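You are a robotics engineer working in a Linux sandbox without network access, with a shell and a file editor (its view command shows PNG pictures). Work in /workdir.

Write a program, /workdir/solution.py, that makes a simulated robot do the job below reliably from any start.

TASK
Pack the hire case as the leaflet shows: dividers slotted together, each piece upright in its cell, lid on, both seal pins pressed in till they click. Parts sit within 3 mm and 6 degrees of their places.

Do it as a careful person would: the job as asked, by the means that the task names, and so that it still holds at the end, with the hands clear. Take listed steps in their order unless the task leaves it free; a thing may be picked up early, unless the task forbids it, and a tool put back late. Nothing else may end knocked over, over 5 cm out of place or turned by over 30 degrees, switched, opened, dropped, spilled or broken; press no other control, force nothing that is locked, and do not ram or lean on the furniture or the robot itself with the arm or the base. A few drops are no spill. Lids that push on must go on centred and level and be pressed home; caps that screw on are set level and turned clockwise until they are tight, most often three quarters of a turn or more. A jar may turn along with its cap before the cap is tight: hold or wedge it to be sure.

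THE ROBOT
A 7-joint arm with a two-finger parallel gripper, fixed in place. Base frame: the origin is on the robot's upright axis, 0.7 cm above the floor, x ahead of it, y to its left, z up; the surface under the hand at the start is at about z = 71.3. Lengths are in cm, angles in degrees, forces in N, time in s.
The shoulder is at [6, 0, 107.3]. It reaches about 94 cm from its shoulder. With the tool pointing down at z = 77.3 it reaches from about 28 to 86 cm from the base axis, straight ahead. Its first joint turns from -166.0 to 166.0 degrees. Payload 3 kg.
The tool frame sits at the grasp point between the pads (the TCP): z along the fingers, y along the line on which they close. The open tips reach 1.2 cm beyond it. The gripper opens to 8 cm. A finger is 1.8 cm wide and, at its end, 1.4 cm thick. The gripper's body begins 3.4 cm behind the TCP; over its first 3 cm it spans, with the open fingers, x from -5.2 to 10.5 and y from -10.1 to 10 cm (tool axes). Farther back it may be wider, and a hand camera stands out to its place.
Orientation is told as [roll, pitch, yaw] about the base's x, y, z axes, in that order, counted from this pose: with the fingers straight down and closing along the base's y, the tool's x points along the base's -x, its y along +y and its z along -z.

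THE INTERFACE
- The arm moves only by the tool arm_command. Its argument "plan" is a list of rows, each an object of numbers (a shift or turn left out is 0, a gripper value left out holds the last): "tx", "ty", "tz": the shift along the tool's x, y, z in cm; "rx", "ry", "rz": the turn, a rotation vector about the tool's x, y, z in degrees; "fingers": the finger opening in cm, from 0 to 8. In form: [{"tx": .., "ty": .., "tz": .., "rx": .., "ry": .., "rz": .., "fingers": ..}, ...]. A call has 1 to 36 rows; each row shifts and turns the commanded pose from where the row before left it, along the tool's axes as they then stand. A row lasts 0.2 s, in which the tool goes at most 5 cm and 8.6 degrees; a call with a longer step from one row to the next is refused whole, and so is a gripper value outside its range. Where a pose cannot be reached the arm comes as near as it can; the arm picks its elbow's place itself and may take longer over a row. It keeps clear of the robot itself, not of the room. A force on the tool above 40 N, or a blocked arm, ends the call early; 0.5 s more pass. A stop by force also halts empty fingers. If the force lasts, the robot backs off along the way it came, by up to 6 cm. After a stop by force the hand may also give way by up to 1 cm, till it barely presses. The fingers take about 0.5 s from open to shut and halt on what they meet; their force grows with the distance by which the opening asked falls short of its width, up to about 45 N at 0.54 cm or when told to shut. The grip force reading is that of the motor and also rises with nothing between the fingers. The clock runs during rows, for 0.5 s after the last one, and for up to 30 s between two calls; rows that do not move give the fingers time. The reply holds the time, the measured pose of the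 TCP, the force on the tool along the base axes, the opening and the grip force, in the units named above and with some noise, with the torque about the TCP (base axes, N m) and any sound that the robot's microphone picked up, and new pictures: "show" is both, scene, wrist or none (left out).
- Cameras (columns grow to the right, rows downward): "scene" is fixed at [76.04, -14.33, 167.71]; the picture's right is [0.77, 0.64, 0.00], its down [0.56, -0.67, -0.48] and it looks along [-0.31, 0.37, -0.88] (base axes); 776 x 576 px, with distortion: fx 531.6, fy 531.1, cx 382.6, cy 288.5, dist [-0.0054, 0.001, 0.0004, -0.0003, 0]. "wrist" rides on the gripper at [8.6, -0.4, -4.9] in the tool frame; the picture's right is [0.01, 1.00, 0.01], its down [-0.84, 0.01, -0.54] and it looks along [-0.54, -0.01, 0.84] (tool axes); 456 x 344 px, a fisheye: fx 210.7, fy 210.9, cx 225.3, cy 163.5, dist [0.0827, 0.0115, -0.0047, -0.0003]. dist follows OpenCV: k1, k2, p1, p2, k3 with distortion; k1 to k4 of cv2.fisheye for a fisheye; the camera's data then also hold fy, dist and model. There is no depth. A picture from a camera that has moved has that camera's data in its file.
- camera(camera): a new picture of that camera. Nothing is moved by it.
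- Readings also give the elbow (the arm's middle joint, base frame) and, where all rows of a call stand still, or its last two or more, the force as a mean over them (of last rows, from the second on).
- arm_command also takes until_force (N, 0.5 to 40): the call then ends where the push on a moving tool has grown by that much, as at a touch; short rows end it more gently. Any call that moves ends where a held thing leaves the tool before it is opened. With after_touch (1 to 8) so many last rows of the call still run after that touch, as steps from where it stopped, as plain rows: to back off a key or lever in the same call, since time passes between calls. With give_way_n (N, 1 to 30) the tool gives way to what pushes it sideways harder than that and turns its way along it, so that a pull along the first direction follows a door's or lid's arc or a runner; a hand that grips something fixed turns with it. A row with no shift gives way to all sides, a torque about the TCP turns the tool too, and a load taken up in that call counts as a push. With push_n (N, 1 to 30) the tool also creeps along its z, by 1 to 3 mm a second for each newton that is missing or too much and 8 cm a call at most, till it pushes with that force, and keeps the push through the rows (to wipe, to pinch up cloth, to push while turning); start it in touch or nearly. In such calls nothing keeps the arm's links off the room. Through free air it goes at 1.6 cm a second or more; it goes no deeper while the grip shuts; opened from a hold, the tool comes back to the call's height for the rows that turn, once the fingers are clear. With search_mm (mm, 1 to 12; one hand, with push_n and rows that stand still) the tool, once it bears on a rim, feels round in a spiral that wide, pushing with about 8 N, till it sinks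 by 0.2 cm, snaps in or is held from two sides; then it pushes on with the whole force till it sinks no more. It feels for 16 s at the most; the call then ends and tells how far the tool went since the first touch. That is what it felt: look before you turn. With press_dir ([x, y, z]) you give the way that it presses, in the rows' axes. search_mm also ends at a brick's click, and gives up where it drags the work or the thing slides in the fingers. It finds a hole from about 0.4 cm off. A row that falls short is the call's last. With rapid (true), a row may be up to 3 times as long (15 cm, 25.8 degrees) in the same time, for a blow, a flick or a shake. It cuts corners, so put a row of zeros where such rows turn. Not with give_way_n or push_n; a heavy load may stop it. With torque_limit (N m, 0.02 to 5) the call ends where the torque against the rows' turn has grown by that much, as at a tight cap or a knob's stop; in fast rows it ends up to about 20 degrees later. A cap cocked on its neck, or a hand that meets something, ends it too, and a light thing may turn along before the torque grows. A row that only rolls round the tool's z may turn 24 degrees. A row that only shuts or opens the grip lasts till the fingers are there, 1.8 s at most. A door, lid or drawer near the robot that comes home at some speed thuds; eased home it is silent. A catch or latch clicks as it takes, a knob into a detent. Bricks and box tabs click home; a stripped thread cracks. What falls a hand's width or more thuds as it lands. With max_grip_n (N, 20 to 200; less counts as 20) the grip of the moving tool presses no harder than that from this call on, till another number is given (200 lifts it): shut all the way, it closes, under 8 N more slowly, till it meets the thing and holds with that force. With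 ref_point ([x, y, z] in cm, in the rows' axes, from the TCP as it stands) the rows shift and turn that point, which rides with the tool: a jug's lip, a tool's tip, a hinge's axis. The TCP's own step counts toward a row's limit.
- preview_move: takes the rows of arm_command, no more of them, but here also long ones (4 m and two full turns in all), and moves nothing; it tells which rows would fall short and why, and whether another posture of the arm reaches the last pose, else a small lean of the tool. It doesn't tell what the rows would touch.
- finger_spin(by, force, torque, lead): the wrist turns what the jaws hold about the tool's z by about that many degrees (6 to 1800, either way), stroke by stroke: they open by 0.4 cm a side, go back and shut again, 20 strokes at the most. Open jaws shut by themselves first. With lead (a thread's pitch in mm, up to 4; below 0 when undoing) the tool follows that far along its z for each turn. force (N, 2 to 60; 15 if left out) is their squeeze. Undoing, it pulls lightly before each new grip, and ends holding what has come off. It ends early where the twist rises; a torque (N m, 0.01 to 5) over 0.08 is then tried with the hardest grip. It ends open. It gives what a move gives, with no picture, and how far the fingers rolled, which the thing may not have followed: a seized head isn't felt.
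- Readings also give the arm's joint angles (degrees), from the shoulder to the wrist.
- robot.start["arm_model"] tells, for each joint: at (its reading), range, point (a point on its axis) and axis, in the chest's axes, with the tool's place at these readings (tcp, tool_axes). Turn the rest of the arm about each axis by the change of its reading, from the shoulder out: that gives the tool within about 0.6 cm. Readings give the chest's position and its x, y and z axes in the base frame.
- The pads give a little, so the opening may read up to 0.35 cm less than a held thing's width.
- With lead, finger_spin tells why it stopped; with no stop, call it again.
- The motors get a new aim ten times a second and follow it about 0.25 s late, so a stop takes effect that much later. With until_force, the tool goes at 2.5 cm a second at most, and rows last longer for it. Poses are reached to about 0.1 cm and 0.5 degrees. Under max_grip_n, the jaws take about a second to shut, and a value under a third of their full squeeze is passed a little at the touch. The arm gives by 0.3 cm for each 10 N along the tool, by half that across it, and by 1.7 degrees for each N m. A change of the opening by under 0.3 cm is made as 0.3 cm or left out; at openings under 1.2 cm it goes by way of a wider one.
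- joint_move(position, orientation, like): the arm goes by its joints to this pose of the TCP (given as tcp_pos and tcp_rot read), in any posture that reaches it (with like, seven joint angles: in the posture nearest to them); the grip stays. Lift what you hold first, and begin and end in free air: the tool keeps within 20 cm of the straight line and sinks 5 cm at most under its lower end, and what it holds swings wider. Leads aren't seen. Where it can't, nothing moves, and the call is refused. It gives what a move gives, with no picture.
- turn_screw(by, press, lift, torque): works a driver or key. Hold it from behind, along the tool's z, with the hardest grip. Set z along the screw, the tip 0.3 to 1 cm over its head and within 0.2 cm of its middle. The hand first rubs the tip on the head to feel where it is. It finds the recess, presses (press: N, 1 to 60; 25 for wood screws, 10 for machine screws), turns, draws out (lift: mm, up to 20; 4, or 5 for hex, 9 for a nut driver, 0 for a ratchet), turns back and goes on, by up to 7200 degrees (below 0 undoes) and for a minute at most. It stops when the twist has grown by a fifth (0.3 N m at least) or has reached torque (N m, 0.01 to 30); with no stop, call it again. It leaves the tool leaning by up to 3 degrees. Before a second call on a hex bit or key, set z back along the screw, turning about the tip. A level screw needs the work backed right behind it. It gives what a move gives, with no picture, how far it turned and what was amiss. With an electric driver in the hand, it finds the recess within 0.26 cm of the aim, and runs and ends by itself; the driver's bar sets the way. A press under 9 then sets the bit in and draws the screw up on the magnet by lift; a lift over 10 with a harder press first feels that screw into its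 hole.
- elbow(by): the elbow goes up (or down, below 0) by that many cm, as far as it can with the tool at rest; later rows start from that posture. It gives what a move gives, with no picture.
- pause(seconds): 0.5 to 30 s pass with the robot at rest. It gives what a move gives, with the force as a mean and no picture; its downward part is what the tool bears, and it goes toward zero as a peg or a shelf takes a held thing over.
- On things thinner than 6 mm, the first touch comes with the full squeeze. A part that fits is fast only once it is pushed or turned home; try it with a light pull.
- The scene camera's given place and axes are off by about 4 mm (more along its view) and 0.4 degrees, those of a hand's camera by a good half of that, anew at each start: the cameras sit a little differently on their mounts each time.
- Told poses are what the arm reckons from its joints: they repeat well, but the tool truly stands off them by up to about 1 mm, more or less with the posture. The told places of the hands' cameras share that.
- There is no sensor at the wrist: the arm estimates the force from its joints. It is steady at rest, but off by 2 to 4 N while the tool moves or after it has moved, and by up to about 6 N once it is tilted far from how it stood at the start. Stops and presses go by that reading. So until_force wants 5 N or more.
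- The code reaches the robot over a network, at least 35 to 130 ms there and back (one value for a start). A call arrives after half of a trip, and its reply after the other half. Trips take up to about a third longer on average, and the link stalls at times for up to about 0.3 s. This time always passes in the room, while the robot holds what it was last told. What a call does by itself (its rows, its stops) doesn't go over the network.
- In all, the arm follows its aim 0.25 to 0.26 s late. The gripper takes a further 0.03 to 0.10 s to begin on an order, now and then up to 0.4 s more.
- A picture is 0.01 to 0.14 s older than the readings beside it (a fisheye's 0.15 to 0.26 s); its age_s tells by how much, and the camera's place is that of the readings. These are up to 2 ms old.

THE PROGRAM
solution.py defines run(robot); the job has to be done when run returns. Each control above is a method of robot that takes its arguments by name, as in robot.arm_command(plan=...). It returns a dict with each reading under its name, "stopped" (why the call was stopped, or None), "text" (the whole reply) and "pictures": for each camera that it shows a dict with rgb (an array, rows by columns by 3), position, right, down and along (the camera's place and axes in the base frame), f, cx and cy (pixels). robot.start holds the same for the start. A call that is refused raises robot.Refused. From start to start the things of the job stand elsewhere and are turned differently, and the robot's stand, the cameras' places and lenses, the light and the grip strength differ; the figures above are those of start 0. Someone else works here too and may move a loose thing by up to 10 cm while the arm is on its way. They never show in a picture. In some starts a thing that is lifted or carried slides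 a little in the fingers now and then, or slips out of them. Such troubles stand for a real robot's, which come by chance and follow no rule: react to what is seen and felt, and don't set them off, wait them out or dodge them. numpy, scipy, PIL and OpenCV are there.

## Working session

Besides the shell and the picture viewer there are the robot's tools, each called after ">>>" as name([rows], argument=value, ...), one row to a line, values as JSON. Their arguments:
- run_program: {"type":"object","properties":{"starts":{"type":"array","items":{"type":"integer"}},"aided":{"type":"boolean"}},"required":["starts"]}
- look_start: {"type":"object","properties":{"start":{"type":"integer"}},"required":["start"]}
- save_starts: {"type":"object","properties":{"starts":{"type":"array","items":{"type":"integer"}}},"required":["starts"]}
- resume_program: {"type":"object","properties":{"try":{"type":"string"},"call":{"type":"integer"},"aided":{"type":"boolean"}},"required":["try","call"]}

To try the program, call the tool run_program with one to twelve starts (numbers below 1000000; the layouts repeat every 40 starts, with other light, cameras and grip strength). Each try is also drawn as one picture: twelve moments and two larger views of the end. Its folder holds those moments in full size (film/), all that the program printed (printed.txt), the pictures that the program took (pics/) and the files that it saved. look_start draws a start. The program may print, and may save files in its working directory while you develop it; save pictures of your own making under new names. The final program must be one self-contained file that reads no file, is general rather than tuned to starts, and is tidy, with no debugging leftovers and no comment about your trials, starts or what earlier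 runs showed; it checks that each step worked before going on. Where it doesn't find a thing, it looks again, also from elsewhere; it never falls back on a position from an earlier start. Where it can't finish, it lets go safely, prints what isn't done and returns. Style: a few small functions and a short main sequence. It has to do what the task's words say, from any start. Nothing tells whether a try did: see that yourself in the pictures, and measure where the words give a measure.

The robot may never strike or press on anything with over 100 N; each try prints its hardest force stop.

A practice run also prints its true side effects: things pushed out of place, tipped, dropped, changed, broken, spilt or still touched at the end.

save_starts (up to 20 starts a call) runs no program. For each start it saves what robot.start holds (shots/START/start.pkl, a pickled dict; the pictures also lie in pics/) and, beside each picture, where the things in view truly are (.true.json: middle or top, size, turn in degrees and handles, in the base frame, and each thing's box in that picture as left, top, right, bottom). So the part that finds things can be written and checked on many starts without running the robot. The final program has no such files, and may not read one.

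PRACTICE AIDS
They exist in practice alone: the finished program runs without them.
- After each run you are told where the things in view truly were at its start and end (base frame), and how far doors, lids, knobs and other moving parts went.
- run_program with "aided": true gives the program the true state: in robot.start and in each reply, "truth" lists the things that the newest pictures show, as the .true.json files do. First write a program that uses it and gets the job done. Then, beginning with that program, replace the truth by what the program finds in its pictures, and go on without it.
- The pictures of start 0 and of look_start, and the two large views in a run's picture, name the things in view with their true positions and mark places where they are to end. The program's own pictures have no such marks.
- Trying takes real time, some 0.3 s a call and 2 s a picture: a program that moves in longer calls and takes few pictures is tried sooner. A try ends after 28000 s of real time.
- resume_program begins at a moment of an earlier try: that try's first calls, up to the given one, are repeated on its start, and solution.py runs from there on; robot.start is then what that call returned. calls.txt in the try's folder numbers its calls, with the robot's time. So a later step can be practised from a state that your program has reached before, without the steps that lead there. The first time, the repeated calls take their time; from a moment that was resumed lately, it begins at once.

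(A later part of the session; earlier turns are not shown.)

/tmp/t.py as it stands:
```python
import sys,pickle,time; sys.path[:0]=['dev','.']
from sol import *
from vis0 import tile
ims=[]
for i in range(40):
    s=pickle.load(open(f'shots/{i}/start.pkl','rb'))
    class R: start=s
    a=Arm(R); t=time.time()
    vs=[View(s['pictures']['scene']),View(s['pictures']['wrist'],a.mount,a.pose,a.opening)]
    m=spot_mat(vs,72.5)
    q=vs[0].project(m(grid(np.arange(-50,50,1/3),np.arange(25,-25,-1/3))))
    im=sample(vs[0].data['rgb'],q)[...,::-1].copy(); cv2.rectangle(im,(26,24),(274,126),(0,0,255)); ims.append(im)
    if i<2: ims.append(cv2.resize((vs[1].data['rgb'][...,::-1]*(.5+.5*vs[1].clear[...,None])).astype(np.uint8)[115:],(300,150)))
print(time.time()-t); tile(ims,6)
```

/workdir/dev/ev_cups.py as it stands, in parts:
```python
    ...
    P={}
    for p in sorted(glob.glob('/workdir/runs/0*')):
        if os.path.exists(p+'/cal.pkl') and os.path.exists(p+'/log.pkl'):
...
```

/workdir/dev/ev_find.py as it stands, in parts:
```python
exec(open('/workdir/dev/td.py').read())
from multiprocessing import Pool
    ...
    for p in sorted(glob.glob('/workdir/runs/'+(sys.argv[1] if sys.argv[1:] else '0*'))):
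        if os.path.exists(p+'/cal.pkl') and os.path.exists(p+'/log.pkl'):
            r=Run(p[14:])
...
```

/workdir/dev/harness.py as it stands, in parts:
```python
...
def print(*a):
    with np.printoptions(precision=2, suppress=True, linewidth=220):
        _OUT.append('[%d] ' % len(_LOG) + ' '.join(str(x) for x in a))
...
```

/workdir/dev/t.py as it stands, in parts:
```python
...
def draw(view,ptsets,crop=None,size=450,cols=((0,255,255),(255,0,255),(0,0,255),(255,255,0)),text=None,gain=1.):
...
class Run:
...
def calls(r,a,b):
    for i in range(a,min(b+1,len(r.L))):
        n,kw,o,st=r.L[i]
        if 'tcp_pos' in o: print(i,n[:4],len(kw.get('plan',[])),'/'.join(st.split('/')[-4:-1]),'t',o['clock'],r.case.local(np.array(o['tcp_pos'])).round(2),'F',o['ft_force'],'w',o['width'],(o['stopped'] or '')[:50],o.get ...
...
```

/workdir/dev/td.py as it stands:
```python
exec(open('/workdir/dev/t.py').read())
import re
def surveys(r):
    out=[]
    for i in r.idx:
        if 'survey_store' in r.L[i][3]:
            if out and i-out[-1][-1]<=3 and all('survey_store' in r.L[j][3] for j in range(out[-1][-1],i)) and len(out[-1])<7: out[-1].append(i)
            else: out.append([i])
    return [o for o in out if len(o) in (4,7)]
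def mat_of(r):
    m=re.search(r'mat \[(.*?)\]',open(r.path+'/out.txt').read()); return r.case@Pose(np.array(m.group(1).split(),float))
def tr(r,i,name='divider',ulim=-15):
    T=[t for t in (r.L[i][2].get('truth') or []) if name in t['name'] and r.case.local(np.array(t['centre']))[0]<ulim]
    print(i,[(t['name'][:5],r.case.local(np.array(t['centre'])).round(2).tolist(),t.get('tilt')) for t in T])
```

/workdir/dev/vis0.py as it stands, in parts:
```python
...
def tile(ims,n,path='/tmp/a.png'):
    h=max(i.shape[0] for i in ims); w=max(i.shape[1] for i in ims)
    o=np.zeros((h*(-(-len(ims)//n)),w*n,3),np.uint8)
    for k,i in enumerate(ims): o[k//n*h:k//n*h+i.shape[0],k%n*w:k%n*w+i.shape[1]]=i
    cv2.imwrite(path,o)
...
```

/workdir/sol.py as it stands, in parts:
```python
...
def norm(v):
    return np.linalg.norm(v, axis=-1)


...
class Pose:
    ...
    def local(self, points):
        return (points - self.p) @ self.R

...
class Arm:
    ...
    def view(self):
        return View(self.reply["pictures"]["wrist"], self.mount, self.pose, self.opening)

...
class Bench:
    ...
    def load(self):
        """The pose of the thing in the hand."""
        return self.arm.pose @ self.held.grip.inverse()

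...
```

View /workdir/runs/032_start54/film.png

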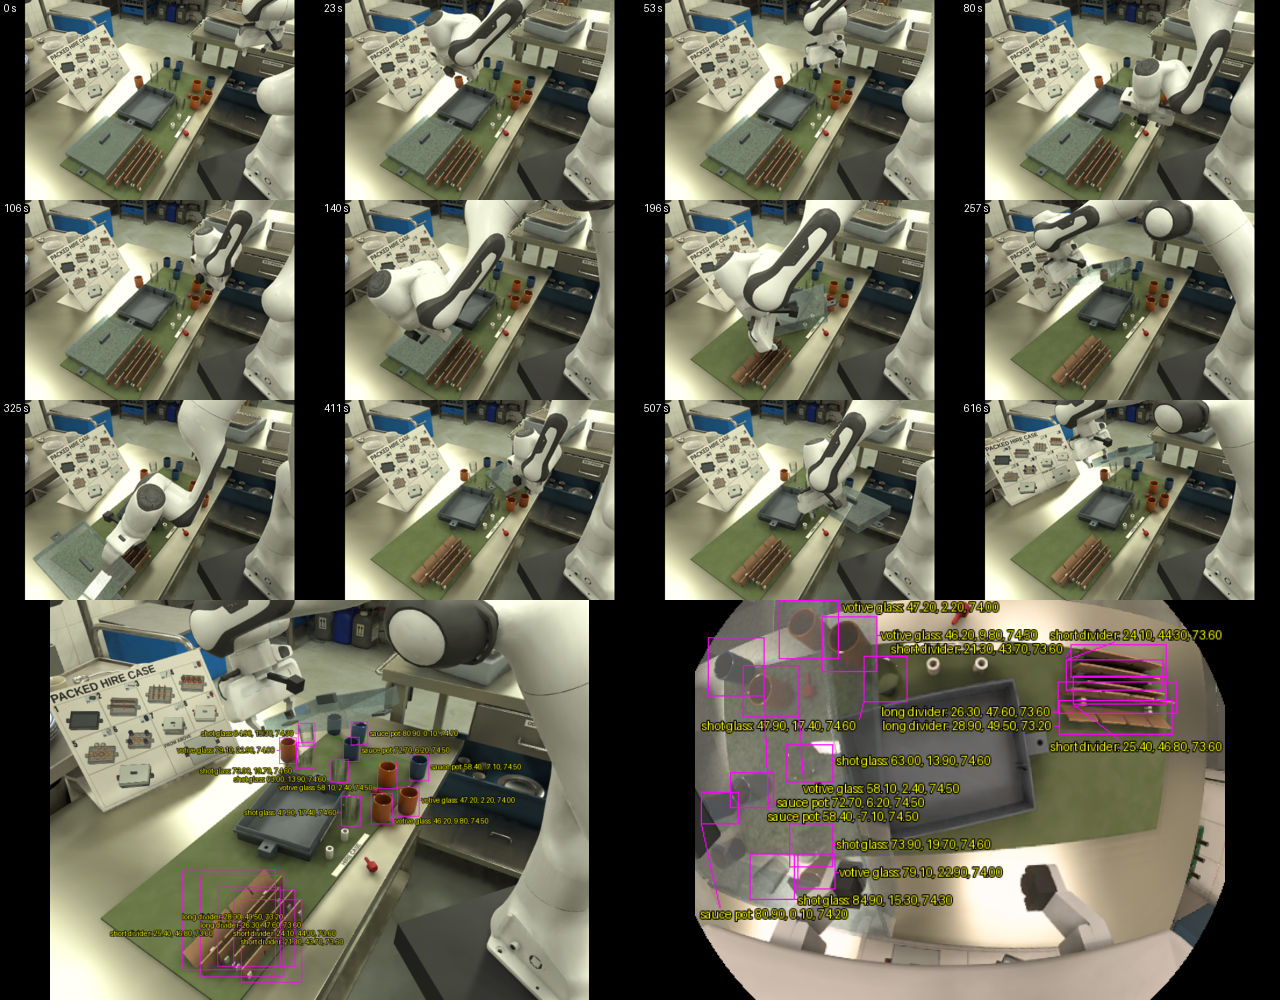

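```bash
cd /workdir && cat > /tmp/a.py <<'E'
exec(open('/workdir/dev/td.py').read())
r=Run('032_start54'); calls(r,40,52)
for i in range(43,48): print(i,[{k:round(v,2) for k,v in row.items() if abs(v)>.005} for row in r.L[i][1].get('plan',[])][-7:], {k:v for k,v in r.L[i][1].items() if k!='plan'}); print(r.L[i][2]['text'][:420].replace('\n',' | '))
ims=[draw(r.view(i),[],None,600,text=i) for i in (42,53)]
tile(ims,2)
E
python3 /tmp/a.py; sed -n 1,400p src/g_dividers.py
```

```text
41 arm_ 21 look_at/look_from/follow t 159.1 [-35.51 -16.5   13.71] F [-0.3, 0.2, -1.2] w 8.0   P
42 arm_ 6 look_at/look_from/follow t 160.9 [-35.53 -11.18  13.72] F [-1.3, 1.0, 0.3] w 8.0   P
43 arm_ 9 pinch_divider/go/follow t 163.3 [-31.44  -8.91   8.73] F [0.0, -0.2, 0.6] w 0.97   
44 arm_ 8 lower/feel/follow t 165.5 [-31.43  -8.89   5.1 ] F [0.2, 0.2, 1.3] w 0.97   
45 arm_ 7 lower/feel/follow t 167.4 [-31.43  -8.92   3.13] F [-0.4, 0.1, 0.8] w 0.97   
46 arm_ 6 take/close_on/grip t 168.8 [-33.57  -5.6    6.71] F [-0.8, 4.4, 4.7] w 1.87 stopped in row 5: the force on the tool passed its  
47 arm_ 7 let_go/go/follow t 170.8 [-31.55  -8.58  12.36] F [-1.2, 0.4, -1.5] w 1.89   
48 arm_ 12 lower/feel/follow t 173.2 [-31.51  -8.5    9.22] F [-0.4, 1.2, -1.6] w 1.89 stopped in row 9: the force on the tool changed by  
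49 arm_ 4 let_go/release/grip t 175.1 [-31.52  -8.48   9.18] F [-1.1, 0.0, -1.2] w 2.58   
50 arm_ 5 release/shift/follow t 176.7 [-31.52  -8.62  12.07] F [-0.7, 1.2, -2.8] w 2.58   
51 arm_ 2 let_go/go/follow t 177.7 [-31.42  -8.65  14.82] F [-0.3, 1.3, -0.3] w 2.58   
52 arm_ 19 look_at/look_from/follow t 182.4 [-0.35  8.56 14.05] F [-1.2, 1.3, 1.2] w 8.0   P
43 [{'tx': 0.94, 'ty': -0.59, 'tz': 0.36, 'rx': -0.12, 'ry': -7.0, 'rz': -0.2}, {'tx': 0.99, 'ty': -0.57, 'tz': 0.24, 'rx': 0.21, 'ry': -6.99, 'rz': -0.16}, {'tx': 1.03, 'ty': -0.54, 'tz': 0.12, 'rx': 0.55, 'ry': -6.97, 'rz': -0.14}, {'tz': 1.58}, {'tz': 1.58}, {'tz': 1.58}, {'tz': 1.58}] {'show': 'none'}
clock: 163.3 | tcp_pos: [26.02, 47.11, 80.47] | tcp_rot: [-0.1, 0.0, 130.9] | ft_force: [0.0, -0.2, 0.6] | wrist_torque: [-0.06, -0.13, -0.08] | width: 0.97 | grasp_force: 0.0 | joint angles: [37.8, 25.7, 26.1, 133.3, -26.3, 25.6, -45.2] | elbow: [19.89, 15.38, 132.6] | joints allow a turn about the tool's z of: [220.0, -190.0] | chest position: [0.0, -0.0, 107.3] | chest axes: [[1.0, 0.0, 0.0], [0.0, 1.0, 0.0], [0.0, 0.0, 1.0]]
44 [{'tz': 0.44}, {'tz': 0.44}, {'tz': 0.44}, {'tz': 0.44}, {'tz': 0.44}, {'tz': 0.44}, {'tz': 0.44}] {'show': 'none', 'until_force': 7}
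clock: 165.5 | tcp_pos: [26.04, 47.12, 76.84] | tcp_rot: [-0.1, 0.0, 130.9] | ft_force: [0.2, 0.2, 1.3] | wrist_torque: [-0.12, -0.01, -0.06] | width: 0.97 | grasp_force: 0.1 | joint angles: [41.1, 31.0, 21.8, 131.5, -30.8, 22.0, -41.9] | elbow: [21.18, 17.31, 130.39] | joints allow a turn about the tool's z of: [220.0, -190.0] | chest position: [0.0, -0.0, 107.3] | chest axes: [[1.0, 0.0, 0.0], [0.0, 1.0, 0.0], [0.0, 0.0, 1.0]]
45 [{'tz': 0.29}, {'tz': 0.29}, {'tz': 0.29}, {'tz': 0.29}, {'tz': 0.29}, {'tz': 0.29}, {'tz': 0.29}] {'show': 'none', 'until_force': 7}
clock: 167.4 | tcp_pos: [26.02, 47.1, 74.87] | tcp_rot: [-0.1, 0.0, 130.9] | ft_force: [-0.4, 0.1, 0.8] | wrist_torque: [-0.02, -0.18, 0.0] | width: 0.97 | grasp_force: 0.1 | joint angles: [43.0, 33.9, 19.5, 130.4, -32.8, 20.1, -40.3] | elbow: [21.7, 18.4, 129.2] | joints allow a turn about the tool's z of: [230.0, -190.0] | chest position: [0.0, -0.0, 107.3] | chest axes: [[1.0, 0.0, 0.0], [0.0, 1.0, 0.0], [0.0, 0.0, 1.0]]
46 [{'fingers': 0.35}, {'fingers': 0.35}, {'fingers': 0.35}, {'fingers': 0.03}, {'fingers': 0.03}, {'fingers': 0.03}] {}
clock: 168.8 | tcp_pos: [27.14, 50.88, 78.45] | tcp_rot: [-5.6, -4.1, 131.1] | ft_force: [-0.8, 4.4, 4.7] | mean force: [-0.85, 0.58, 2.58] | wrist_torque: [-0.16, -0.28, 0.0] | width: 1.87 | grasp_force: 0.6 | joint angles: [42.1, 31.8, 21.1, 128.6, -31.7, 17.1, -41.2] | elbow: [21.2, 17.8, 130.1] | joints allow a turn about the tool's z of: [230.0, -190.0] | chest position: [0.02, 0.01, 107.3] | chest axes: [[1.0, 0.0, -0.0002], [0.0, 1.0
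47 [{'tx': -0.15, 'ty': -0.2, 'tz': -2.06}, {'tx': -0.15, 'ty': -0.2, 'tz': -2.06}, {'tx': -0.15, 'ty': -0.2, 'tz': -2.06}, {'tx': -0.15, 'ty': -0.2, 'tz': -2.06}, {'tx': 2.1, 'ty': 3.31, 'tz': -0.48, 'rx': -5.58, 'ry': 4.12, 'rz': 0.18}, {'tz': 1.5}, {'tz': 1.5}] {'show': 'none'}
clock: 170.8 | tcp_pos: [26.2, 47.41, 84.1] | tcp_rot: [-0.3, -0.8, 131.1] | ft_force: [-1.2, 0.4, -1.5] | wrist_torque: [-0.17, 0.01, 0.04] | width: 1.89 | grasp_force: 0.0 | joint angles: [32.3, 21.2, 32.3, 134.1, -22.0, 29.0, -49.0] | elbow: [18.8, 13.31, 134.18] | joints allow a turn about the tool's z of: [220.0, -190.0] | chest position: [0.0, 0.01, 107.3] | chest axes: [[1.0, 0.0, -0.0001], [0.0, 1.0, -0.0001], [0.0001, 0.0001, 1.0


# ---------------------------------------------------------------- step 2: the dividers

DIVIDER_PLACES = [(LONG, 0, 3, 0), (LONG, 0, -3, 0), (SHORT, 0, 0, 90), (SHORT, -6, 0, 90), (SHORT, 6, 0, 90)]
PINCH_FROM_END, SCOOP_FROM_END = 2.25, 0.9
PARKING = np.array([0, -5.5, LID[2]])       # where a divider is stood on the lid


def across(pose, divider):
    return abs(pose.local(divider.pose.p)[1])


def survey_lid(bench):
    """Finds the lid. Returns views of it and the dividers that stand on it."""
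    scale, area = bench.scale, bench.store.nudged([0, 18, 0, 0, 0, 90])
    bench.lid = find_lid([bench.look_along(area @ Pose(x * X), 28) for x in (0, -11)], area, scale).pose
    views = [bench.look_along(bench.lid @ Pose(y * Y), 26, period=180) for y in (7, -7)]
    for view in views:
        view.blot(view.clear, bench.lid(scale * handle_solid()))
    top = bench.lid @ Pose(scale * LID[2] * Z)
    return views, list(find_dividers(views, top, (-15, 15), (-10, 10), scale, (0,)))


def survey_store(bench):
    """Finds the lid and the loose dividers. One that is hidden by a fallen one is kept while its board shows."""
    scale, store = bench.scale, bench.store
    lid_views, fresh = survey_lid(bench)
    views = [bench.look_along(store.nudged([0, y, 0, 0, 0, 90]), 23) for y in (3, -5, -12)]
    kept = [d for d in bench.dividers if not d.fallen and shows_board(views, d, scale)]
    fresh += find_dividers(views, store, (-26, 20), (-17, 17), scale, (0, CLIP_HEIGHT))
    bench.dividers = fresh + [old for old in kept if all(across(old.pose, new) > 1.3 for new in fresh)]
    for _ in range(3):
        spot = spot_fallen(lid_views + views, store, bench.dividers, scale)
        if not spot:
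            break
        close = [bench.look_along(spot.nudged([x, 0, 0, 0, 0, yaw]), distance, slant)
                 for x, yaw, distance, slant in ((0, 90, 19, 4), (-6, 0, 21, 35), (6, 180, 21, 35))]
        others = [d for d in bench.dividers if d.fallen or across(spot, d) > 2.5 or any(across(d.pose, old) < 0.4 for old in kept)]
        fallen = fit_fallen(lid_views + views + close, spot, others, scale)
        print("  fallen", fallen.length, bench.case.local(fallen.pose.p), round(lean(fallen.pose)), shows_board(close, fallen, scale))  #D
        if not shows_board(close, replace(fallen, length=0.8 * fallen.length), scale):
            break
        bench.dividers = others + [fallen]
    if not any(divider.fallen for divider in bench.dividers):
        bench.dividers = fresh
    print("store", bench.case.local(bench.lid.p), [(d.length, *bench.case.local(d.pose.p).round(1).tolist()) for d in bench.dividers], len(fresh))  #D


def shove_cost(bench, frame, x, limit):
    """What it takes to push a divider so far that it can be grasped at x; best away from the case."""
    beyond = abs(x) - limit
    return (beyond > 0.01) * (DETOUR + beyond / 2 + 2 * (x * frame.R[:, 0] @ bench.mat.R[:, 0] > 0))


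def pinches(bench, divider):
    """Grasps of the top edge: best near the middle, worst where the fingers can't follow it into the case."""
    scale, end = bench.scale, bench.scale * divider.length / 2
    for x in np.r_[0, np.arange(end - PINCH_FROM_END + 4.2, 0.5, -0.3)]:
        inside = min(x, end - PINCH_FROM_END)
        at_slot = abs(wrap(inside - end, scale * CELL) - scale * WALL) < 1.5
        hindered = at_slot and divider.length == SHORT
        height = scale * DIVIDER_HEIGHT + TIP - (1.2 if hindered else 1.8)
        for side, yaw, slack in product((1, -1), (0, 180), (1.3, 0.7, 0.45)):
            cost = inside / 8 + 2 * hindered + at_slot + 0.3 / slack + 2 * shove_cost(bench, divider.pose, side * x, inside)
            yield Grasp(divider.pose, Pose(np.array([side * x, 0, height]), hand(yaw)), WALL, slack, cost, divider)


def scoops(bench, divider):
    """Grasps from above that take in both long edges of a fallen divider, in a level frame on its lower one."""
    height, limit = bench.scale * DIVIDER_HEIGHT, bench.scale * divider.length / 2 - SCOOP_FROM_END
    pose = divider.pose.nudged([0, 0, height, 180, 0, 0]) if lean(divider.pose) > 90 else divider.pose
    pose = pose.nudged([0, 0, 0, 0, 0, 180 * (pose.R[2, 1] > 0)])
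    rise, span = height * pose.R[2, 2], -height * pose.R[2, 1]
    frame = pose.nudged([0, 0, 0, heading([rise, span]), 0, 0])
    others = frame.local(bench.obstacles(but=divider))
    taken_in = others[(np.abs(others[:, 1] - span / 2) < span / 2 + 0.7) & (others[:, 2] > 0.4), 0]
    for x, side, yaw, slack in product(np.arange(limit + 12, 0, -0.3), (1, -1), (0, 180), (1.4, 0.7)):
        low, high = (frame.local(bench.ground(frame([side * x, y, 0]), 1.1))[2] for y in (-1.3, span + 1.3))
        grip = Pose(np.array([side * x, span / 2, max(low, 0) + TIP + 0.3]), hand(yaw))
        cost = 8 + min(x, limit) / 5 + 0.5 / slack + shove_cost(bench, frame, side * x, limit)
        if np.all(np.abs(taken_in - side * x) > FINGER_WIDTH / 2 + 0.3) and high - max(low, 0) < 0.2:
            yield Grasp(frame, grip, span + WALL * rise / height, slack, cost, divider)


def shove_divider(bench, grasp, distance):
    """Pushes a divider along its length towards a grasp, so that its end stands out from its neighbours."""
    arm, divider, scale = bench.arm, grasp.thing, bench.scale
    pose = divider.pose.nudged([0, 0, 0, 0, 0, 180 * (divider.pose.local(grasp.pose.p)[0] < 0)])
    x, way, pushes = distance - scale * divider.length / 2 - FINGER_THICKNESS, towards(pose.yaw), []
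    for share, y, yaw in product(np.arange(0.2, 1, 0.15), (0, 0.5, -0.5), (90, 270)):
        spot = pose([x, 0, share * DIVIDER_HEIGHT])
        grip = Pose(y * Y + max(0.6, bench.ground(spot)[2] - spot[2] + TIP + 0.3) * Z, hand(yaw))
        pushes.append(Grasp(Pose(spot, turn(pose.yaw * Z)), grip, 0, 0, abs(share - 0.5 - pose.R[2, 2] / 4) + abs(y)))
    push = bench.choose(pushes, 0.3, -0.2, but=divider)
    start = push.pose.shifted(-(distance + 1.4) * way)
    bench.go(bench.above(start, 10), fingers=0)
    if bench.lower(start):
        bench.dividers.remove(divider)
        bench.skim(push.grip.p[2] - 0.6)
        arm.feel(arm.aim.shifted((distance + 1.4) * way), 8, 0.3)
        print("  shoved", round(distance, 1), pose.local(arm.pose.p) - x * X, arm.reply["ft_force"])  #D
        arm.shift(-0.8 * way, 0.3)
    arm.shift(5 * Z)


def lid_moves(bench, dividers):
    """Grasps of the lid, where it leaves no room for a finger beside one of the dividers."""
    if any(0 < outside(*bench.lid.local(d.pose.p)[:2], bench.scale * LID) < 2.2 for d in dividers if not d.fallen):
        yield from (replace(grasp, cost=grasp.cost + 1.5 * DETOUR) for grasp in lid_grasps(bench.lid, bench.scale))


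def slide_lid(bench, grasp):
    """Slides the lid a finger's thickness away from the dividers."""
    bench.go(bench.above(grasp.pose, 11), fingers=grasp.opening)
    bench.take(grasp)
    bench.arm.feel(bench.arm.aim.shifted(FINGER_THICKNESS * bench.mat.R[:, 1] + 0.15 * Z), 8, 0.3)
    bench.release(grasp.slack)


def rest_on_lid(bench, place):
    """Gives the divider in the hand a place on the lid, with either end of the lid as the x axis."""
    frames = [bench.lid.nudged([0, 0, 0, 0, 0, yaw]) @ place for yaw in (0, 180)]
    bench.held = bench.choose([replace(bench.held, frame=frame, slack=1.4) for frame in frames], 0.1, -1)


def tip_off_handle(bench, side):
    """Nudges the lower edge of a divider that lies on the lid's handle off it, and pushes that edge in until it stands."""
    arm, scale = bench.arm, bench.scale
    astride = min((bench.lid @ Pose((scale * LID[2] + TIP + 0.5) * Z, hand(yaw)) for yaw in (0, 180)), key=strain)
    opening, nudge = scale * DIVIDER_HEIGHT + 0.2, 1.15
    bench.go(astride.shifted(5 * Z), fingers=6.5)
    bench.reach(astride)
    arm.sink(1.0)
    arm.shift(0.75 * Z)
    arm.grip(*np.linspace(6, opening, 5))
    arm.shift(nudge * side, 0.15)
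    arm.shift((scale * HANDLE[1] + WALL + 0.1 - opening / 2 - nudge) * side + 0.6 * Z, 0.1)
    arm.shift(0.8 * side, 0.1)
    arm.shift(5 * Z)


def scoop(bench, grasp):
    """Closes the fingers towards the lower edge of a fallen divider, which rights it if it is steep."""
    arm, way = bench.arm, -grasp.frame.R[:, 1]
    bench.go(bench.above(grasp.pose, 12), fingers=grasp.opening)
    bench.reach(grasp.pose)
    bench.skim(0.8 * (grasp.width - 2.7))
    at_rest = arm.force
    for opening in np.r_[np.arange(grasp.width, 0.8, -0.5), 0.5]:
        arm.grip(opening)
        print("    scoop", opening, arm.opening, arm.force - at_rest)  #D
        if norm(arm.force - at_rest) > 7:
            arm.grip(opening + 0.6, opening + 1.2)
            raise Trouble("a divider is caught")
        if arm.opening > opening + 0.2:
            break
        arm.shift(0.25 * way * (opening > 0.8))


def raise_divider(bench, grasp):
    """Takes a fallen divider to the lid: upright, or by its edges to lean it against the handle."""
    arm, divider, scale = bench.arm, grasp.thing, bench.scale
    scoop(bench, grasp)
    by_edges, up = arm.opening > 1, divider.pose.R[:, 2] @ grasp.frame.R
    width = arm.opening + 0.3 if by_edges else WALL
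    arm.close_on(width)
    frame = Pose(divider.pose(scale * DIVIDER_HEIGHT / 2 * Z), grasp.frame.R) if by_edges else grasp.frame
    bench.held = replace(grasp, frame=frame, grip=Pose(frame.local(arm.pose.p) * [1, 0, 1], grasp.grip.R), width=width)
    if not bench.holding():
        raise Trouble("the fingers missed")
    bench.dividers.remove(divider)
    if by_edges:
        rest_on_lid(bench, Pose(scale * (HANDLE[2] + WALL) * Z))
    else:
        rest_on_lid(bench, Pose(scale * PARKING, turn(-25 * (up[2] < 0) * X)))       # upside down, it is to fall flat
    bench.lift()
    side = -np.sign(up[1]) * bench.held.frame.R[:, 1]
    bench.let_go()
    if by_edges:
        tip_off_handle(bench, side)


def pinch_divider(bench, grasp):
    """Picks up a standing divider after a close look."""
    divider = grasp.thing
    targets = [grasp.frame([0, 0, DIVIDER_HEIGHT]) - aside * facing_away(grasp.frame).R[:, 1] for aside in (7, 2)]
    views = [bench.look_at(target, 19, polar(grasp.pose)[3], 0) for target in targets]
    fit = refine(views, grasp.frame, divider_model(divider.length, bench.scale), (0.15, 0.2, 0, 0, 0, 1), (3, 2))
    print("divider", divider.length, "grasp", grasp.grip.p, grasp.opening, "relook", grasp.frame.local(fit.pose.p), round(fit.support, 2))  #D
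    divider.pose = fit.pose
    if fit.support < 0.55 or norm(fit.pose.p - grasp.frame.p) > 0.3:
        raise Trouble("the divider has moved")
    grasp.frame = fit.pose
    bench.go(grasp.pose.shifted(5.5 * Z), fingers=grasp.opening)
    bench.take(grasp)
    bench.dividers.remove(divider)
    rest_on_lid(bench, Pose(bench.scale * PARKING))
    bench.lift()


def take_divider(bench, length):
    """Gets a divider of this length into the hand, first making room or righting one where that is needed."""
    if not bench.cups:
        survey_table(bench)
    for _ in range(10):
        survey_store(bench)
        dividers = [divider for divider in bench.dividers if divider.length == length or divider.fallen]
        if not dividers:
            raise Trouble("no such divider is to be seen")
        grasp = bench.choose(chain(lid_moves(bench, dividers), *((scoops if d.fallen else pinches)(bench, d) for d in dividers)), 0.6)
        if not (divider := grasp.thing):
            slide_lid(bench, grasp)
            continue
        beyond = abs(grasp.grip.p[0]) - bench.scale * divider.length / 2 + (SCOOP_FROM_END if divider.fallen else PINCH_FROM_END)
        if divider.fallen or beyond > 0.01: print("  plan", divider.fallen, grasp.grip.p, round(grasp.width, 2), grasp.slack, round(beyond, 1))  #D
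        if beyond > 0.01:
            shove_divider(bench, grasp, min(beyond + 1.2, 4.2))
        elif divider.fallen:
            raise_divider(bench, grasp)
        else:
            return pinch_divider(bench, grasp)
    raise Trouble("no divider can be made to stand ready")


def way_in(place, length, scale):
    """A divider's poses on its way past the rim: one corner dips in, moves up to the wall, and the other follows."""
    corner, rim = scale * length / 2, scale * (RIM[2] - FLOOR)
    steps = ((-0.3, 0.8, 4), (-0.3, -0.5, 4), (0.15, -0.5, 2.5), (0.25, -0.5, 0), (0.05, -0.9, 0))
    return [place.nudged([corner + x, 0, rim + z, 0, tilt, 0]) @ Pose(-corner * X) for x, z, tilt in steps]


def insert_divider(bench, length, x, y, yaw):
    """Lowers the divider in the hand into the case. Returns whether it came to rest with its slots engaged."""
    arm, grip = bench.arm, bench.held.grip
    yaw = min((yaw, yaw + 180), key=lambda angle: strain(bench.at(x, y, FLOOR, angle) @ grip))
    bench.track_case([bench.look_from(Pose(bench.case([0, 0, 17]), bench.at(x, y, 0, yaw).R @ grip.R))])
    place = bench.at(x, y, FLOOR, yaw)
    first, *others = [pose @ grip for pose in way_in(place, length, bench.scale)]
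    bench.go(first.shifted(3 * Z))
    bench.lower(first)
    lag = (arm.aim.p - first.p) @ place.R[:, 1] * place.R[:, 1]
    for pose in others:
        arm.feel(pose.shifted(lag), 6, 0.25)
        if arm.reply["stopped"]: print("  caught", place.local(bench.load().p))  #D
    for along in (0.1, -0.2, 0.3, -0.4, 0.2):
        arm.sink(RIM[2])
        print("  down", place.local(bench.load().p), turn_vector(place.R.T @ bench.load().R), arm.opening)  #D
        if place.local(bench.load().p)[2] < 1.5:
            return True
        arm.shift(0.5 * Z + along * place.R[:, 0], 0.25)
    return False


def bring_divider(bench, length, x, y, yaw):
    take_divider(bench, length)
    if not any(insert_divider(bench, length, x, y, yaw) for _ in range(2)):
        raise Trouble("the divider doesn't go in")
    bench.release()


def divider_is_in(bench, length, x, y, yaw):
    """Looks at a divider's place from above and from the side, and presses it down where it stands proud."""
    model = divider_model(length, bench.scale)
    for _ in range(4):
        top = bench.at(x, y, FLOOR + DIVIDER_HEIGHT, yaw)
        views = [bench.look_along(top.nudged([0, 0, 0, 0, 0, 90]), 19, slant, 180) for slant in (3, 32)]
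        bench.track_case(views)
        place = bench.at(x, y, FLOOR, yaw)
        guesses = [place.nudged([0, 0, z, 0, tilt * z, 0]) for z in (0, 0.5, 1, 1.6) for tilt in (0, 5, -5)][2:]
        fit = best_fit(views, guesses, model, (0.2, 0.2, 0.5, 0, 3, 1), (5, 3, 2))
        print("  seen", place.local(fit.pose.p), turn_vector(place.R.T @ fit.pose.R), round(fit.support, 2))  #D
        if fit.support < 0.6:
            return False
        proud, along = max((place.local(fit.pose(along * X))[2], along) for along in (CELL, -CELL))
        if proud < 0.2:
            return True
        bench.press(top.nudged([along * (lean(fit.pose) > 1.5), 0, 0, 0, 0, 0]), proud, 15)
    raise Trouble("the divider doesn't go home")


def pack_dividers(bench):
    for place in DIVIDER_PLACES:
        persist(bench, bring_divider, divider_is_in, *place)
```

View /tmp/a.png

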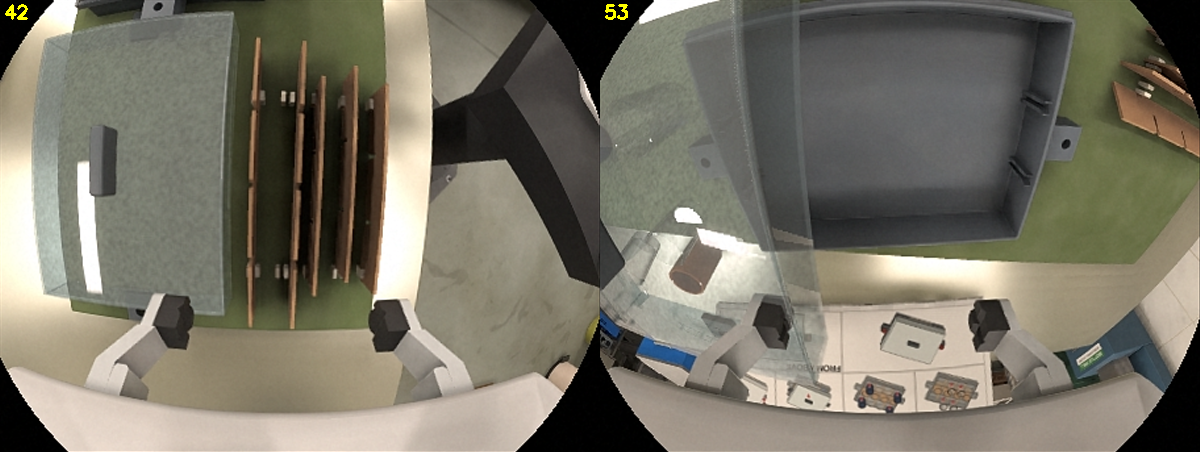

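```bash
cd /workdir; cat > /tmp/a.py <<'E'
exec(open('/workdir/dev/td.py').read())
from collections import Counter
rows=[]
for p in sorted(glob.glob('/workdir/runs/0*')):
    if not os.path.exists(p+'/log.pkl'): continue
    L=pickle.load(open(p+'/log.pkl','rb')); prev=None
    for i,(n,kw,o,st) in enumerate(L):
        if 'tcp_pos' not in o: continue
        pl=kw.get('plan',[]); f=[r.get('fingers') for r in pl]
        if prev and pl and all(set(r)<={'fingers'} for r in pl) and f[-1] is not None and f[-1]<.1 and prev['width']<2 :
            rows.append((p[14:],i,len(pl),round(o['clock']-prev['clock']-.2*len(pl),2),prev['width'],o['width'],o['grasp_force'],round(float(norm(np.subtract(o['tcp_pos'],prev['tcp_pos']))),2),round(float(norm(np.subtract(o['ft_force'],prev['ft_force']))),1),round(float(norm(np.subtract(o.get('mean force',o['ft_force']),prev['ft_force']))),1),(o['stopped'] or '')[:70],o.get('heard')))
        prev=o
print(len(rows)); print(Counter(round(r[3],1) for r in rows)); print(Counter(r[5] for r in rows)); print(np.percentile([r[6] for r in rows],[0,5,50,95,100]))
for r in rows:
    if r[7]>.12 or r[8]>5 or r[10] or r[11]: print(r)
E
python3 /tmp/a.py; python3 - <<'E'
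exec(open('/workdir/dev/td.py').read())
r=Run('012_start0')
for i,l in enumerate(r.L):
    if '105' in (l[2].get('stopped') or ''): calls(r,i-2,i+1); print(l[1])
E
```

```text
22 arm_ 8 take/lower/feel t 68.5 [-29.26 -11.36   5.08] F [0.5, 1.2, 2.0] w 0.7   
23 arm_ 7 take/lower/feel t 70.5 [-29.25 -11.25   3.03] F [-0.4, 2.0, 1.2] w 0.7   
24 arm_ 3 take_divider/take/grip t 71.6 [-29.23 -11.27   3.07] F [1.0, 1.7, 0.3] w 0.23 stopped in row 2: the force on the tool passed its  
{'plan': [{'tx': 0.0, 'ty': 0.0, 'tz': 0.0, 'rx': 0.0, 'ry': 0.0, 'rz': 0.0, 'fingers': 0.0}, {'tx': 0.0, 'ty': 0.0, 'tz': 0.0, 'rx': 0.0, 'ry': 0.0, 'rz': 0.0}, {'tx': 0.0, 'ty': 0.0, 'tz': 0.0, 'rx': 0.0, 'ry': 0.0, 'rz': 0.0}], 'show': 'none'}Traceback (most recent call last):
  File "/tmp/a.py", line 7, in <module>
    for i,(n,kw,o,st) in enumerate(L):
          ^^^^^^^^^^^
ValueError: too many values to unpack (expected 4)
```

```bash
cd /workdir && sed -i "s/for i,(n,kw,o,st) in enumerate(L):/for i,(n,kw,o,*st) in enumerate(L if isinstance(L[0],tuple) else []):/" /tmp/a.py && python3 /tmp/a.py
```

```text
341
Counter({0.8: 88, 1.0: 63, 0.6: 39, 0.9: 30, 0.7: 25, 1.2: 22, 0.5: 15, 1.1: 15, 1.4: 15, 1.6: 10, 1.3: 6, 1.5: 5, 1.7: 4, 1.8: 2, 1.9: 1, 0.2: 1})
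Counter({0.29: 107, 0.3: 102, 0.28: 77, 0.27: 36, 0.0: 6, 0.21: 3, 0.18: 2, 0.23: 2, 0.24: 2, 0.17: 1, 0.78: 1, 0.22: 1, 1.87: 1})
[ 0.6 21.1 34.7 43.7 45.2]
('014_start5', 212, 7, 1.5, 1.63, 0.29, 37.6, 0.12, 5.8, 1.6, '', None)
('017_start1', 26, 6, 0.8, 1.04, 0.3, 36.8, 0.18, 2.4, 2.5, '', None)
('020_start13', 154, 6, 0.8, 0.91, 0.29, 20.7, 0.13, 0.2, 0.1, '', None)
('021_start17', 78, 6, 0.8, 0.95, 0.3, 42.6, 0.13, 0.5, 0.4, '', None)
('022_start2', 86, 6, 0.6, 0.92, 0.78, 27.5, 0.17, 4.1, 3.4, '', None)
('027_start17', 386, 7, 0.8, 1.59, 0.3, 43.3, 0.17, 5.4, 3.4, '', None)
('032_start54', 46, 6, 0.2, 0.97, 1.87, 0.6, 5.33, 5.8, 1.9, 'stopped in row 5: the force on the tool passed its limit at 852 N (the', None)
```

```bash
cd /workdir && cat > /tmp/a.py <<'E'
exec(open('/workdir/dev/td.py').read())
r=Run('032_start54'); last=None
for i,l in enumerate(r.L[:76]):
    for t in l[2].get('truth') or []:
        c=r.case.local(np.array(t['centre']))
        if 'votive' in t['name'] and c[1]>5:
            s=(c.round(1).tolist(),t['tilt'])
            print(i,l[2].get('clock'),s if s!=last else '',end=' ; '); last=s
print(); print({t['name'] for l in r.L for t in l[2].get('truth') or []})
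tr(r,45); tr(r,46); tr(r,47);tr(r,53)
print(r.L[46][2]['text'][400:])
E
python3 /tmp/a.py; sed -n 40,50p runs/032_start54/calls.txt | cut -c1-250; ls runs/032_start54
```

```text
0 0.0 ([13.9, 14.0, 2.6], 9) ; 1 None  ; 2 4.0  ; 3 6.9  ; 4 9.9  ; 5 14.6  ; 6 19.0  ; 7 23.4  ; 8 27.6  ; 9 32.5  ; 10 40.2  ; 11 41.6  ; 12 47.6  ; 13 50.2  ; 14 52.8  ; 15 55.3  ; 16 58.3  ; 17 60.7  ; 18 63.5  ; 19 72.2  ; 20 74.8  ; 21 80.4  ; 22 86.3  ; 23 89.1  ; 24 94.7  ; 25 100.6  ; 26 106.2  ; 27 111.9  ; 28 117.5  ; 29 121.9  ; 30 124.9  ; 31 127.7  ; 32 129.3  ; 33 132.8  ; 34 134.7  ; 35 139.6  ; 36 141.8  ; 37 146.8  ; 38 148.5  ; 39 150.3  ; 40 None  ; 41 159.1  ; 42 160.9  ; 43 163.3  ; 44 165.5  ; 45 167.4  ; 46 168.8 ([14.1, 16.0, 2.3], 0) ; 47 170.8  ; 48 173.2  ; 49 175.1  ; 50 176.7  ; 51 177.7  ; 52 182.4 ([21.5, 15.5, 2.3], 0) ; 53 184.6  ; 54 187.0  ; 55 191.6  ; 56 195.7  ; 57 198.3  ; 58 200.8  ; 59 203.4  ; 60 205.8  ; 61 208.2  ; 62 211.0  ; 63 228.3  ; 64 231.2  ; 65 231.9  ; 66 236.1  ; 67 238.3  ; 68 241.6  ; 69 244.2  ; 70 246.8  ; 71 249.4  ; 72 251.7  ; 73 254.1  ; 74 256.9  ; 75 272.8  ; 
{'sauce pot', 'shot glass', 'votive glass', 'long divider', 'short divider'}
45 [('long ', [-29.91, -12.36, 1.86], 0), ('long ', [-29.82, -8.88, 1.86], 0), ('short', [-29.84, -19.02, 1.86], 0), ('short', [-28.67, -16.59, 1.86], 0), ('short', [-29.86, -13.99, 1.86], 0)]
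46 [('long ', [-31.61, -8.66, 1.86], 11), ('long ', [-31.46, -5.88, 1.86], 6), ('short', [-31.87, -14.64, 1.86], 3), ('short', [-30.64, -12.13, 1.86], 2), ('short', [-31.54, -9.51, 1.86], 1)]
47 [('long ', [-31.63, -8.38, 1.86], 0), ('long ', [-31.37, -5.17, 1.46], 42), ('short', [-31.94, -14.71, 1.86], 0), ('short', [-30.56, -12.2, 1.86], 0), ('short', [-31.61, -9.58, 1.86], 0)]
53 [('long ', [-31.63, -8.38, 1.86], 0), ('long ', [-31.37, -5.17, 1.46], 42), ('short', [-31.94, -14.71, 1.86], 0), ('short', [-30.56, -12.2, 1.86], 0), ('short', [-31.61, -9.58, 1.86], 0)]
 -0.0002], [0.0, 1.0, -0.0001], [0.0002, 0.0001, 1.0]]
stops so far: 1, the hardest at 852 N
stopped in row 5: the force on the tool passed its limit at 852 N (the readings are from after the stop); the commanded pose is now the measured one
40 154.4 s preview_move
41 159.1 s arm_command
42 160.9 s arm_command
43 163.3 s arm_command
44 165.5 s arm_command
45 167.4 s arm_command
46 168.8 s arm_command
47 170.8 s arm_command
48 173.2 s arm_command
49 175.1 s arm_command
50 176.7 s arm_command
cal.pkl
cal2.pkl
calls.txt
film
film.png
log.pkl
out.txt
pics
printed.txt
solution.py
```

```bash
cd /workdir && for s in 49 77; do echo "== $s"; awk '/lid on/{f=1} f' runs/032_start$s/out.txt | cut -c1-170 | grep -v "pin \[.* 0\.[0-4][0-9]*$" | head -32; done; cat src/i_lid.py
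```

```text
== 49
[424]   lid on [ 0.01 -0.05 -0.07] [0.24 0.47 0.07] 0.8
[427] pin [-10.14 -19.17   1.1 ] 26 87 0.95
[437]   grasp [0.63 0.   0.64] [ 52.  49.  74. 113. -18.  -8.] 2.0 1.6 3.0 relook [-0.    0.01  0.05] 0.98
[441]   drawn in [-1.32  1.5   0.6 ]
[445]   aside [ 28.71 -15.03   0.98] [ 15.  63.  73. -26.   7.  15.]
[450]   down [ 0.15 -0.01  0.08] [ 0.12  0.05 -0.12] 1.92
[456] pin [ 28.68 -14.93   0.98] -150 90 0.97
[458]   grasp [0.6 0.  1.1] [ 15.  62.  73. 154. -22. -45.] 2.0 3.0 0 relook [ 0.   -0.08 -0.13] 0.92
[468]   down [ 0.04 -0.02  1.48] [ 0.   -0.2   0.03] 1.92
[472]   down [ 0.05 -0.    1.63] [ 0.   -0.2   0.03] 1.92
[476]   down [-0.05 -0.09  2.22] [ 0.   -0.2   0.03] 1.92
[480]   down [ 0.07 -0.09  1.48] [-0.08 -0.2   0.1 ] 1.92
[484]   down [ 0.06 -0.02  1.63] [ 0.   -0.2   0.03] 1.92
[485] TROUBLE the pin doesn't go into its hole
[490]   down [-0.02  0.06  0.04] [ 0.06  0.1  -0.06] 1.92
[495]   seen [-0.04  0.16  1.54] 0.11
[499] pin [ 28.68 -14.97   0.98] -150 90 0.96
[507]   grasp [0.5 0.  0.6] [ 15.  63.  73. -26.   0.  -0.] 2.0 1.6 2.0 relook [ 0.   -0.02 -0.04] 1.0
[512]   aside [ 24.77 -15.04   0.98] [17. 61. 73. 92. -0. -0.]
[517]   down [0.   0.05 0.02] [-0.17 -0.    0.  ] 1.92
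[523] pin [ 24.84 -15.04   0.98] -30 90 0.94
[526]   grasp [0.6 0.  1.1] [ 16.  61.  73. -88.  50.   2.] 2.0 3.0 0 relook [ 0.   -0.03 -0.07] 0.92
[535]   down [-0.04  0.01  0.67] [ 0.08  0.1  -0.13] 1.92
[538]   seen [-0.12  0.65  1.12] 1.0
[542]   pressed [-0.1  -0.04 -0.09] snap
[551] TROUBLE no loose pin is to be seen
[553]   seen [-0.13  0.03  0.94] 0.09
[561] TROUBLE no loose pin is to be seen
[563]   seen [-0.26 -0.01  0.41] 0.04
[571] TROUBLE no loose pin is to be seen
[573]   seen [-0.12  0.08  0.96] 0.07
[581] TROUBLE no loose pin is to be seen
== 77
[437]   lid on [ 0.05  0.06 -0.07] [ 0.96 -0.04  0.1 ] 0.89
[440] pin [-13.24 -16.6    0.96] 117 90 1.0
[443] pin [ 2.47 14.71  0.43] -63 91 1.0
[445]   grasp [ 0.58 -0.    0.6 ] [ 55.  46.  74.  17.   3. -11.] 2.0 1.6 2.6 relook [ 0.   -0.02 -0.03] 1.0
[450]   aside [ 31.85 -14.37   0.96] [ 7. 60. 74. 38.  7. -9.]
[455]   down [-0.    0.02 -0.06] [-0.25  0.   -0.1 ] 1.85
[461] pin [ 31.78 -14.43   0.96] 90 90 1.0
[463]   grasp [0.6 0.  1.1] [  7.  60.  74.  38. -31.  39.] 2.0 3.0 0 relook [ 0.   -0.03 -0.05] 1.0
[473]   down [ 0.   -0.05  0.5 ] [-0.08 -0.1   0.03] 1.85
[476]   seen [0.07 0.01 0.59] 1.0
[480]   pressed [-0.   -0.04 -0.06] snap
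[487] pin [ 2.43 14.69  0.4 ] -63 90 1.0
[487] TROUBLE the hand has no room
[489]   seen [-0.09  0.28  1.03] 0.07
[492] pin [ 2.44 14.7   0.43] -63 90 0.98
[492] TROUBLE the hand has no room
[494]   seen [0.01 0.04 1.43] 0.09
[497] pin [ 2.44 14.7   0.45] -63 90 0.99
[497] TROUBLE the hand has no room
[499]   seen [-0.14  0.13  1.05] 0.14
[502] pin [ 2.44 14.69  0.48] -63 90 0.99
[502] TROUBLE the hand has no room
[504]   seen [0.   0.41 1.04] 0.09
[507] pin [ 2.4  14.68  0.3 ] -63 91 1.0
[507] TROUBLE the hand has no room
[509]   seen [0.06 0.23 1.46] 0.12
[509] Stopped because the hand has no room. Not done: seal pins.
cpu 70 calls 513 pics 179


# ---------------------------------------------------------------- step 4: the lid

def lid_grasps(lid, scale):
    """Grasps of the handle by its sides or, less good, by its ends."""
    for yaw, pitch in product((0, 90, 180, 270), (0, 12, -12, 24, 36)):
        grip = Pose((scale * (LID[2] + 0.5) + TIP) * Z, hand(yaw, pitch))
        by_ends = yaw in (90, 270)
        yield Grasp(lid, grip, 2 * scale * HANDLE[0 if by_ends else 1], 2.4, abs(pitch) / 12 + 4 * by_ends)


def take_lid(bench):
    """Lifts the lid by its handle, first drawing its tab out from under the case's ledge."""
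    arm, scale = bench.arm, bench.scale
    area = Pose(flat(bench.lid.p) + bench.mat.p[2] * Z)
    views = [bench.look_at(area([0, 0, 4]), distance, yaw) for distance, yaw in ((32, 70), (25, 0))]
    fit = find_lid(views, area, scale)
    print("lid", bench.case.local(fit.pose.p), round(wrap(fit.pose.yaw - bench.case.yaw, 180)), round(lean(fit.pose), 1), round(fit.support, 2))  #D
    if fit.support < 0.4:
        raise Trouble("the lid isn't to be seen")
    bench.lid = fit.pose
    grasp = bench.choose(lid_grasps(fit.pose, scale), 0.3)
    views.append(bench.look_from(bench.above(grasp.pose, 15), fingers=8))
    fit = refine(views, fit.pose, lid_model(scale), (0.3, 0.3, 0.1, 0.5, 0.5, 1), (3, 2))
    if refine(views[-1:], fit.pose, lid_model(scale), (0.1, 0.1), (2,)).support < 0.4:
        raise Trouble("the lid has moved")
    bench.go(bench.above(grasp.pose, 11), fingers=grasp.opening)
    bench.take(replace(grasp, frame=fit.pose))
    for step in (0.8 * Z, 3 * unit(flat(fit.pose.p - bench.case.p)), 4 * Z):
        arm.feel(within_reach(arm.aim.shifted(step)), 10)
    bench.go(bench.above(arm.aim, 20))


def bring_lid(bench):
    bench.track_case([bench.look_at(bench.case([0, 0, 4]), 22, yaw) for yaw in (-80, 80)])
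    take_lid(bench)
    places = [bench.at(0, 0, LEDGE[2], yaw) for yaw in (0, 180)]
    place = min(places, key=lambda place: abs(wrap(place.yaw - bench.load().yaw)) / 90 + strain(place @ bench.held.grip))
    seated = place @ bench.held.grip
    bench.look_from(bench.above(seated, 20))
    bench.go(seated.shifted(7 * Z))
    if bench.set_down(place, 1.6, 12) > 0.7:
        raise Trouble("the lid doesn't go on")
    bench.release(2.4)


def lid_is_on(bench):
    place = bench.at(0, 0, LEDGE[2])
    views = [bench.look_at(bench.case([0, 0, 6]), 22, yaw) for yaw in (90, 0)]
    fit = refine(views, place, lid_model(bench.scale), (0.3, 0.3, 0.3, 2, 2, 1), (5, 3, 2))
    print("  lid on", place.local(fit.pose.p), turn_vector(place.R.T @ fit.pose.R), round(fit.support, 2))  #D
    if fit.support > 0.55:
        bench.lid = fit.pose
    return fit.support > 0.55 and norm(fit.pose.p - place.p) < 0.5 and lean(fit.pose) < 1.8


def close_case(bench):
    persist(bench, bring_lid, lid_is_on)
```

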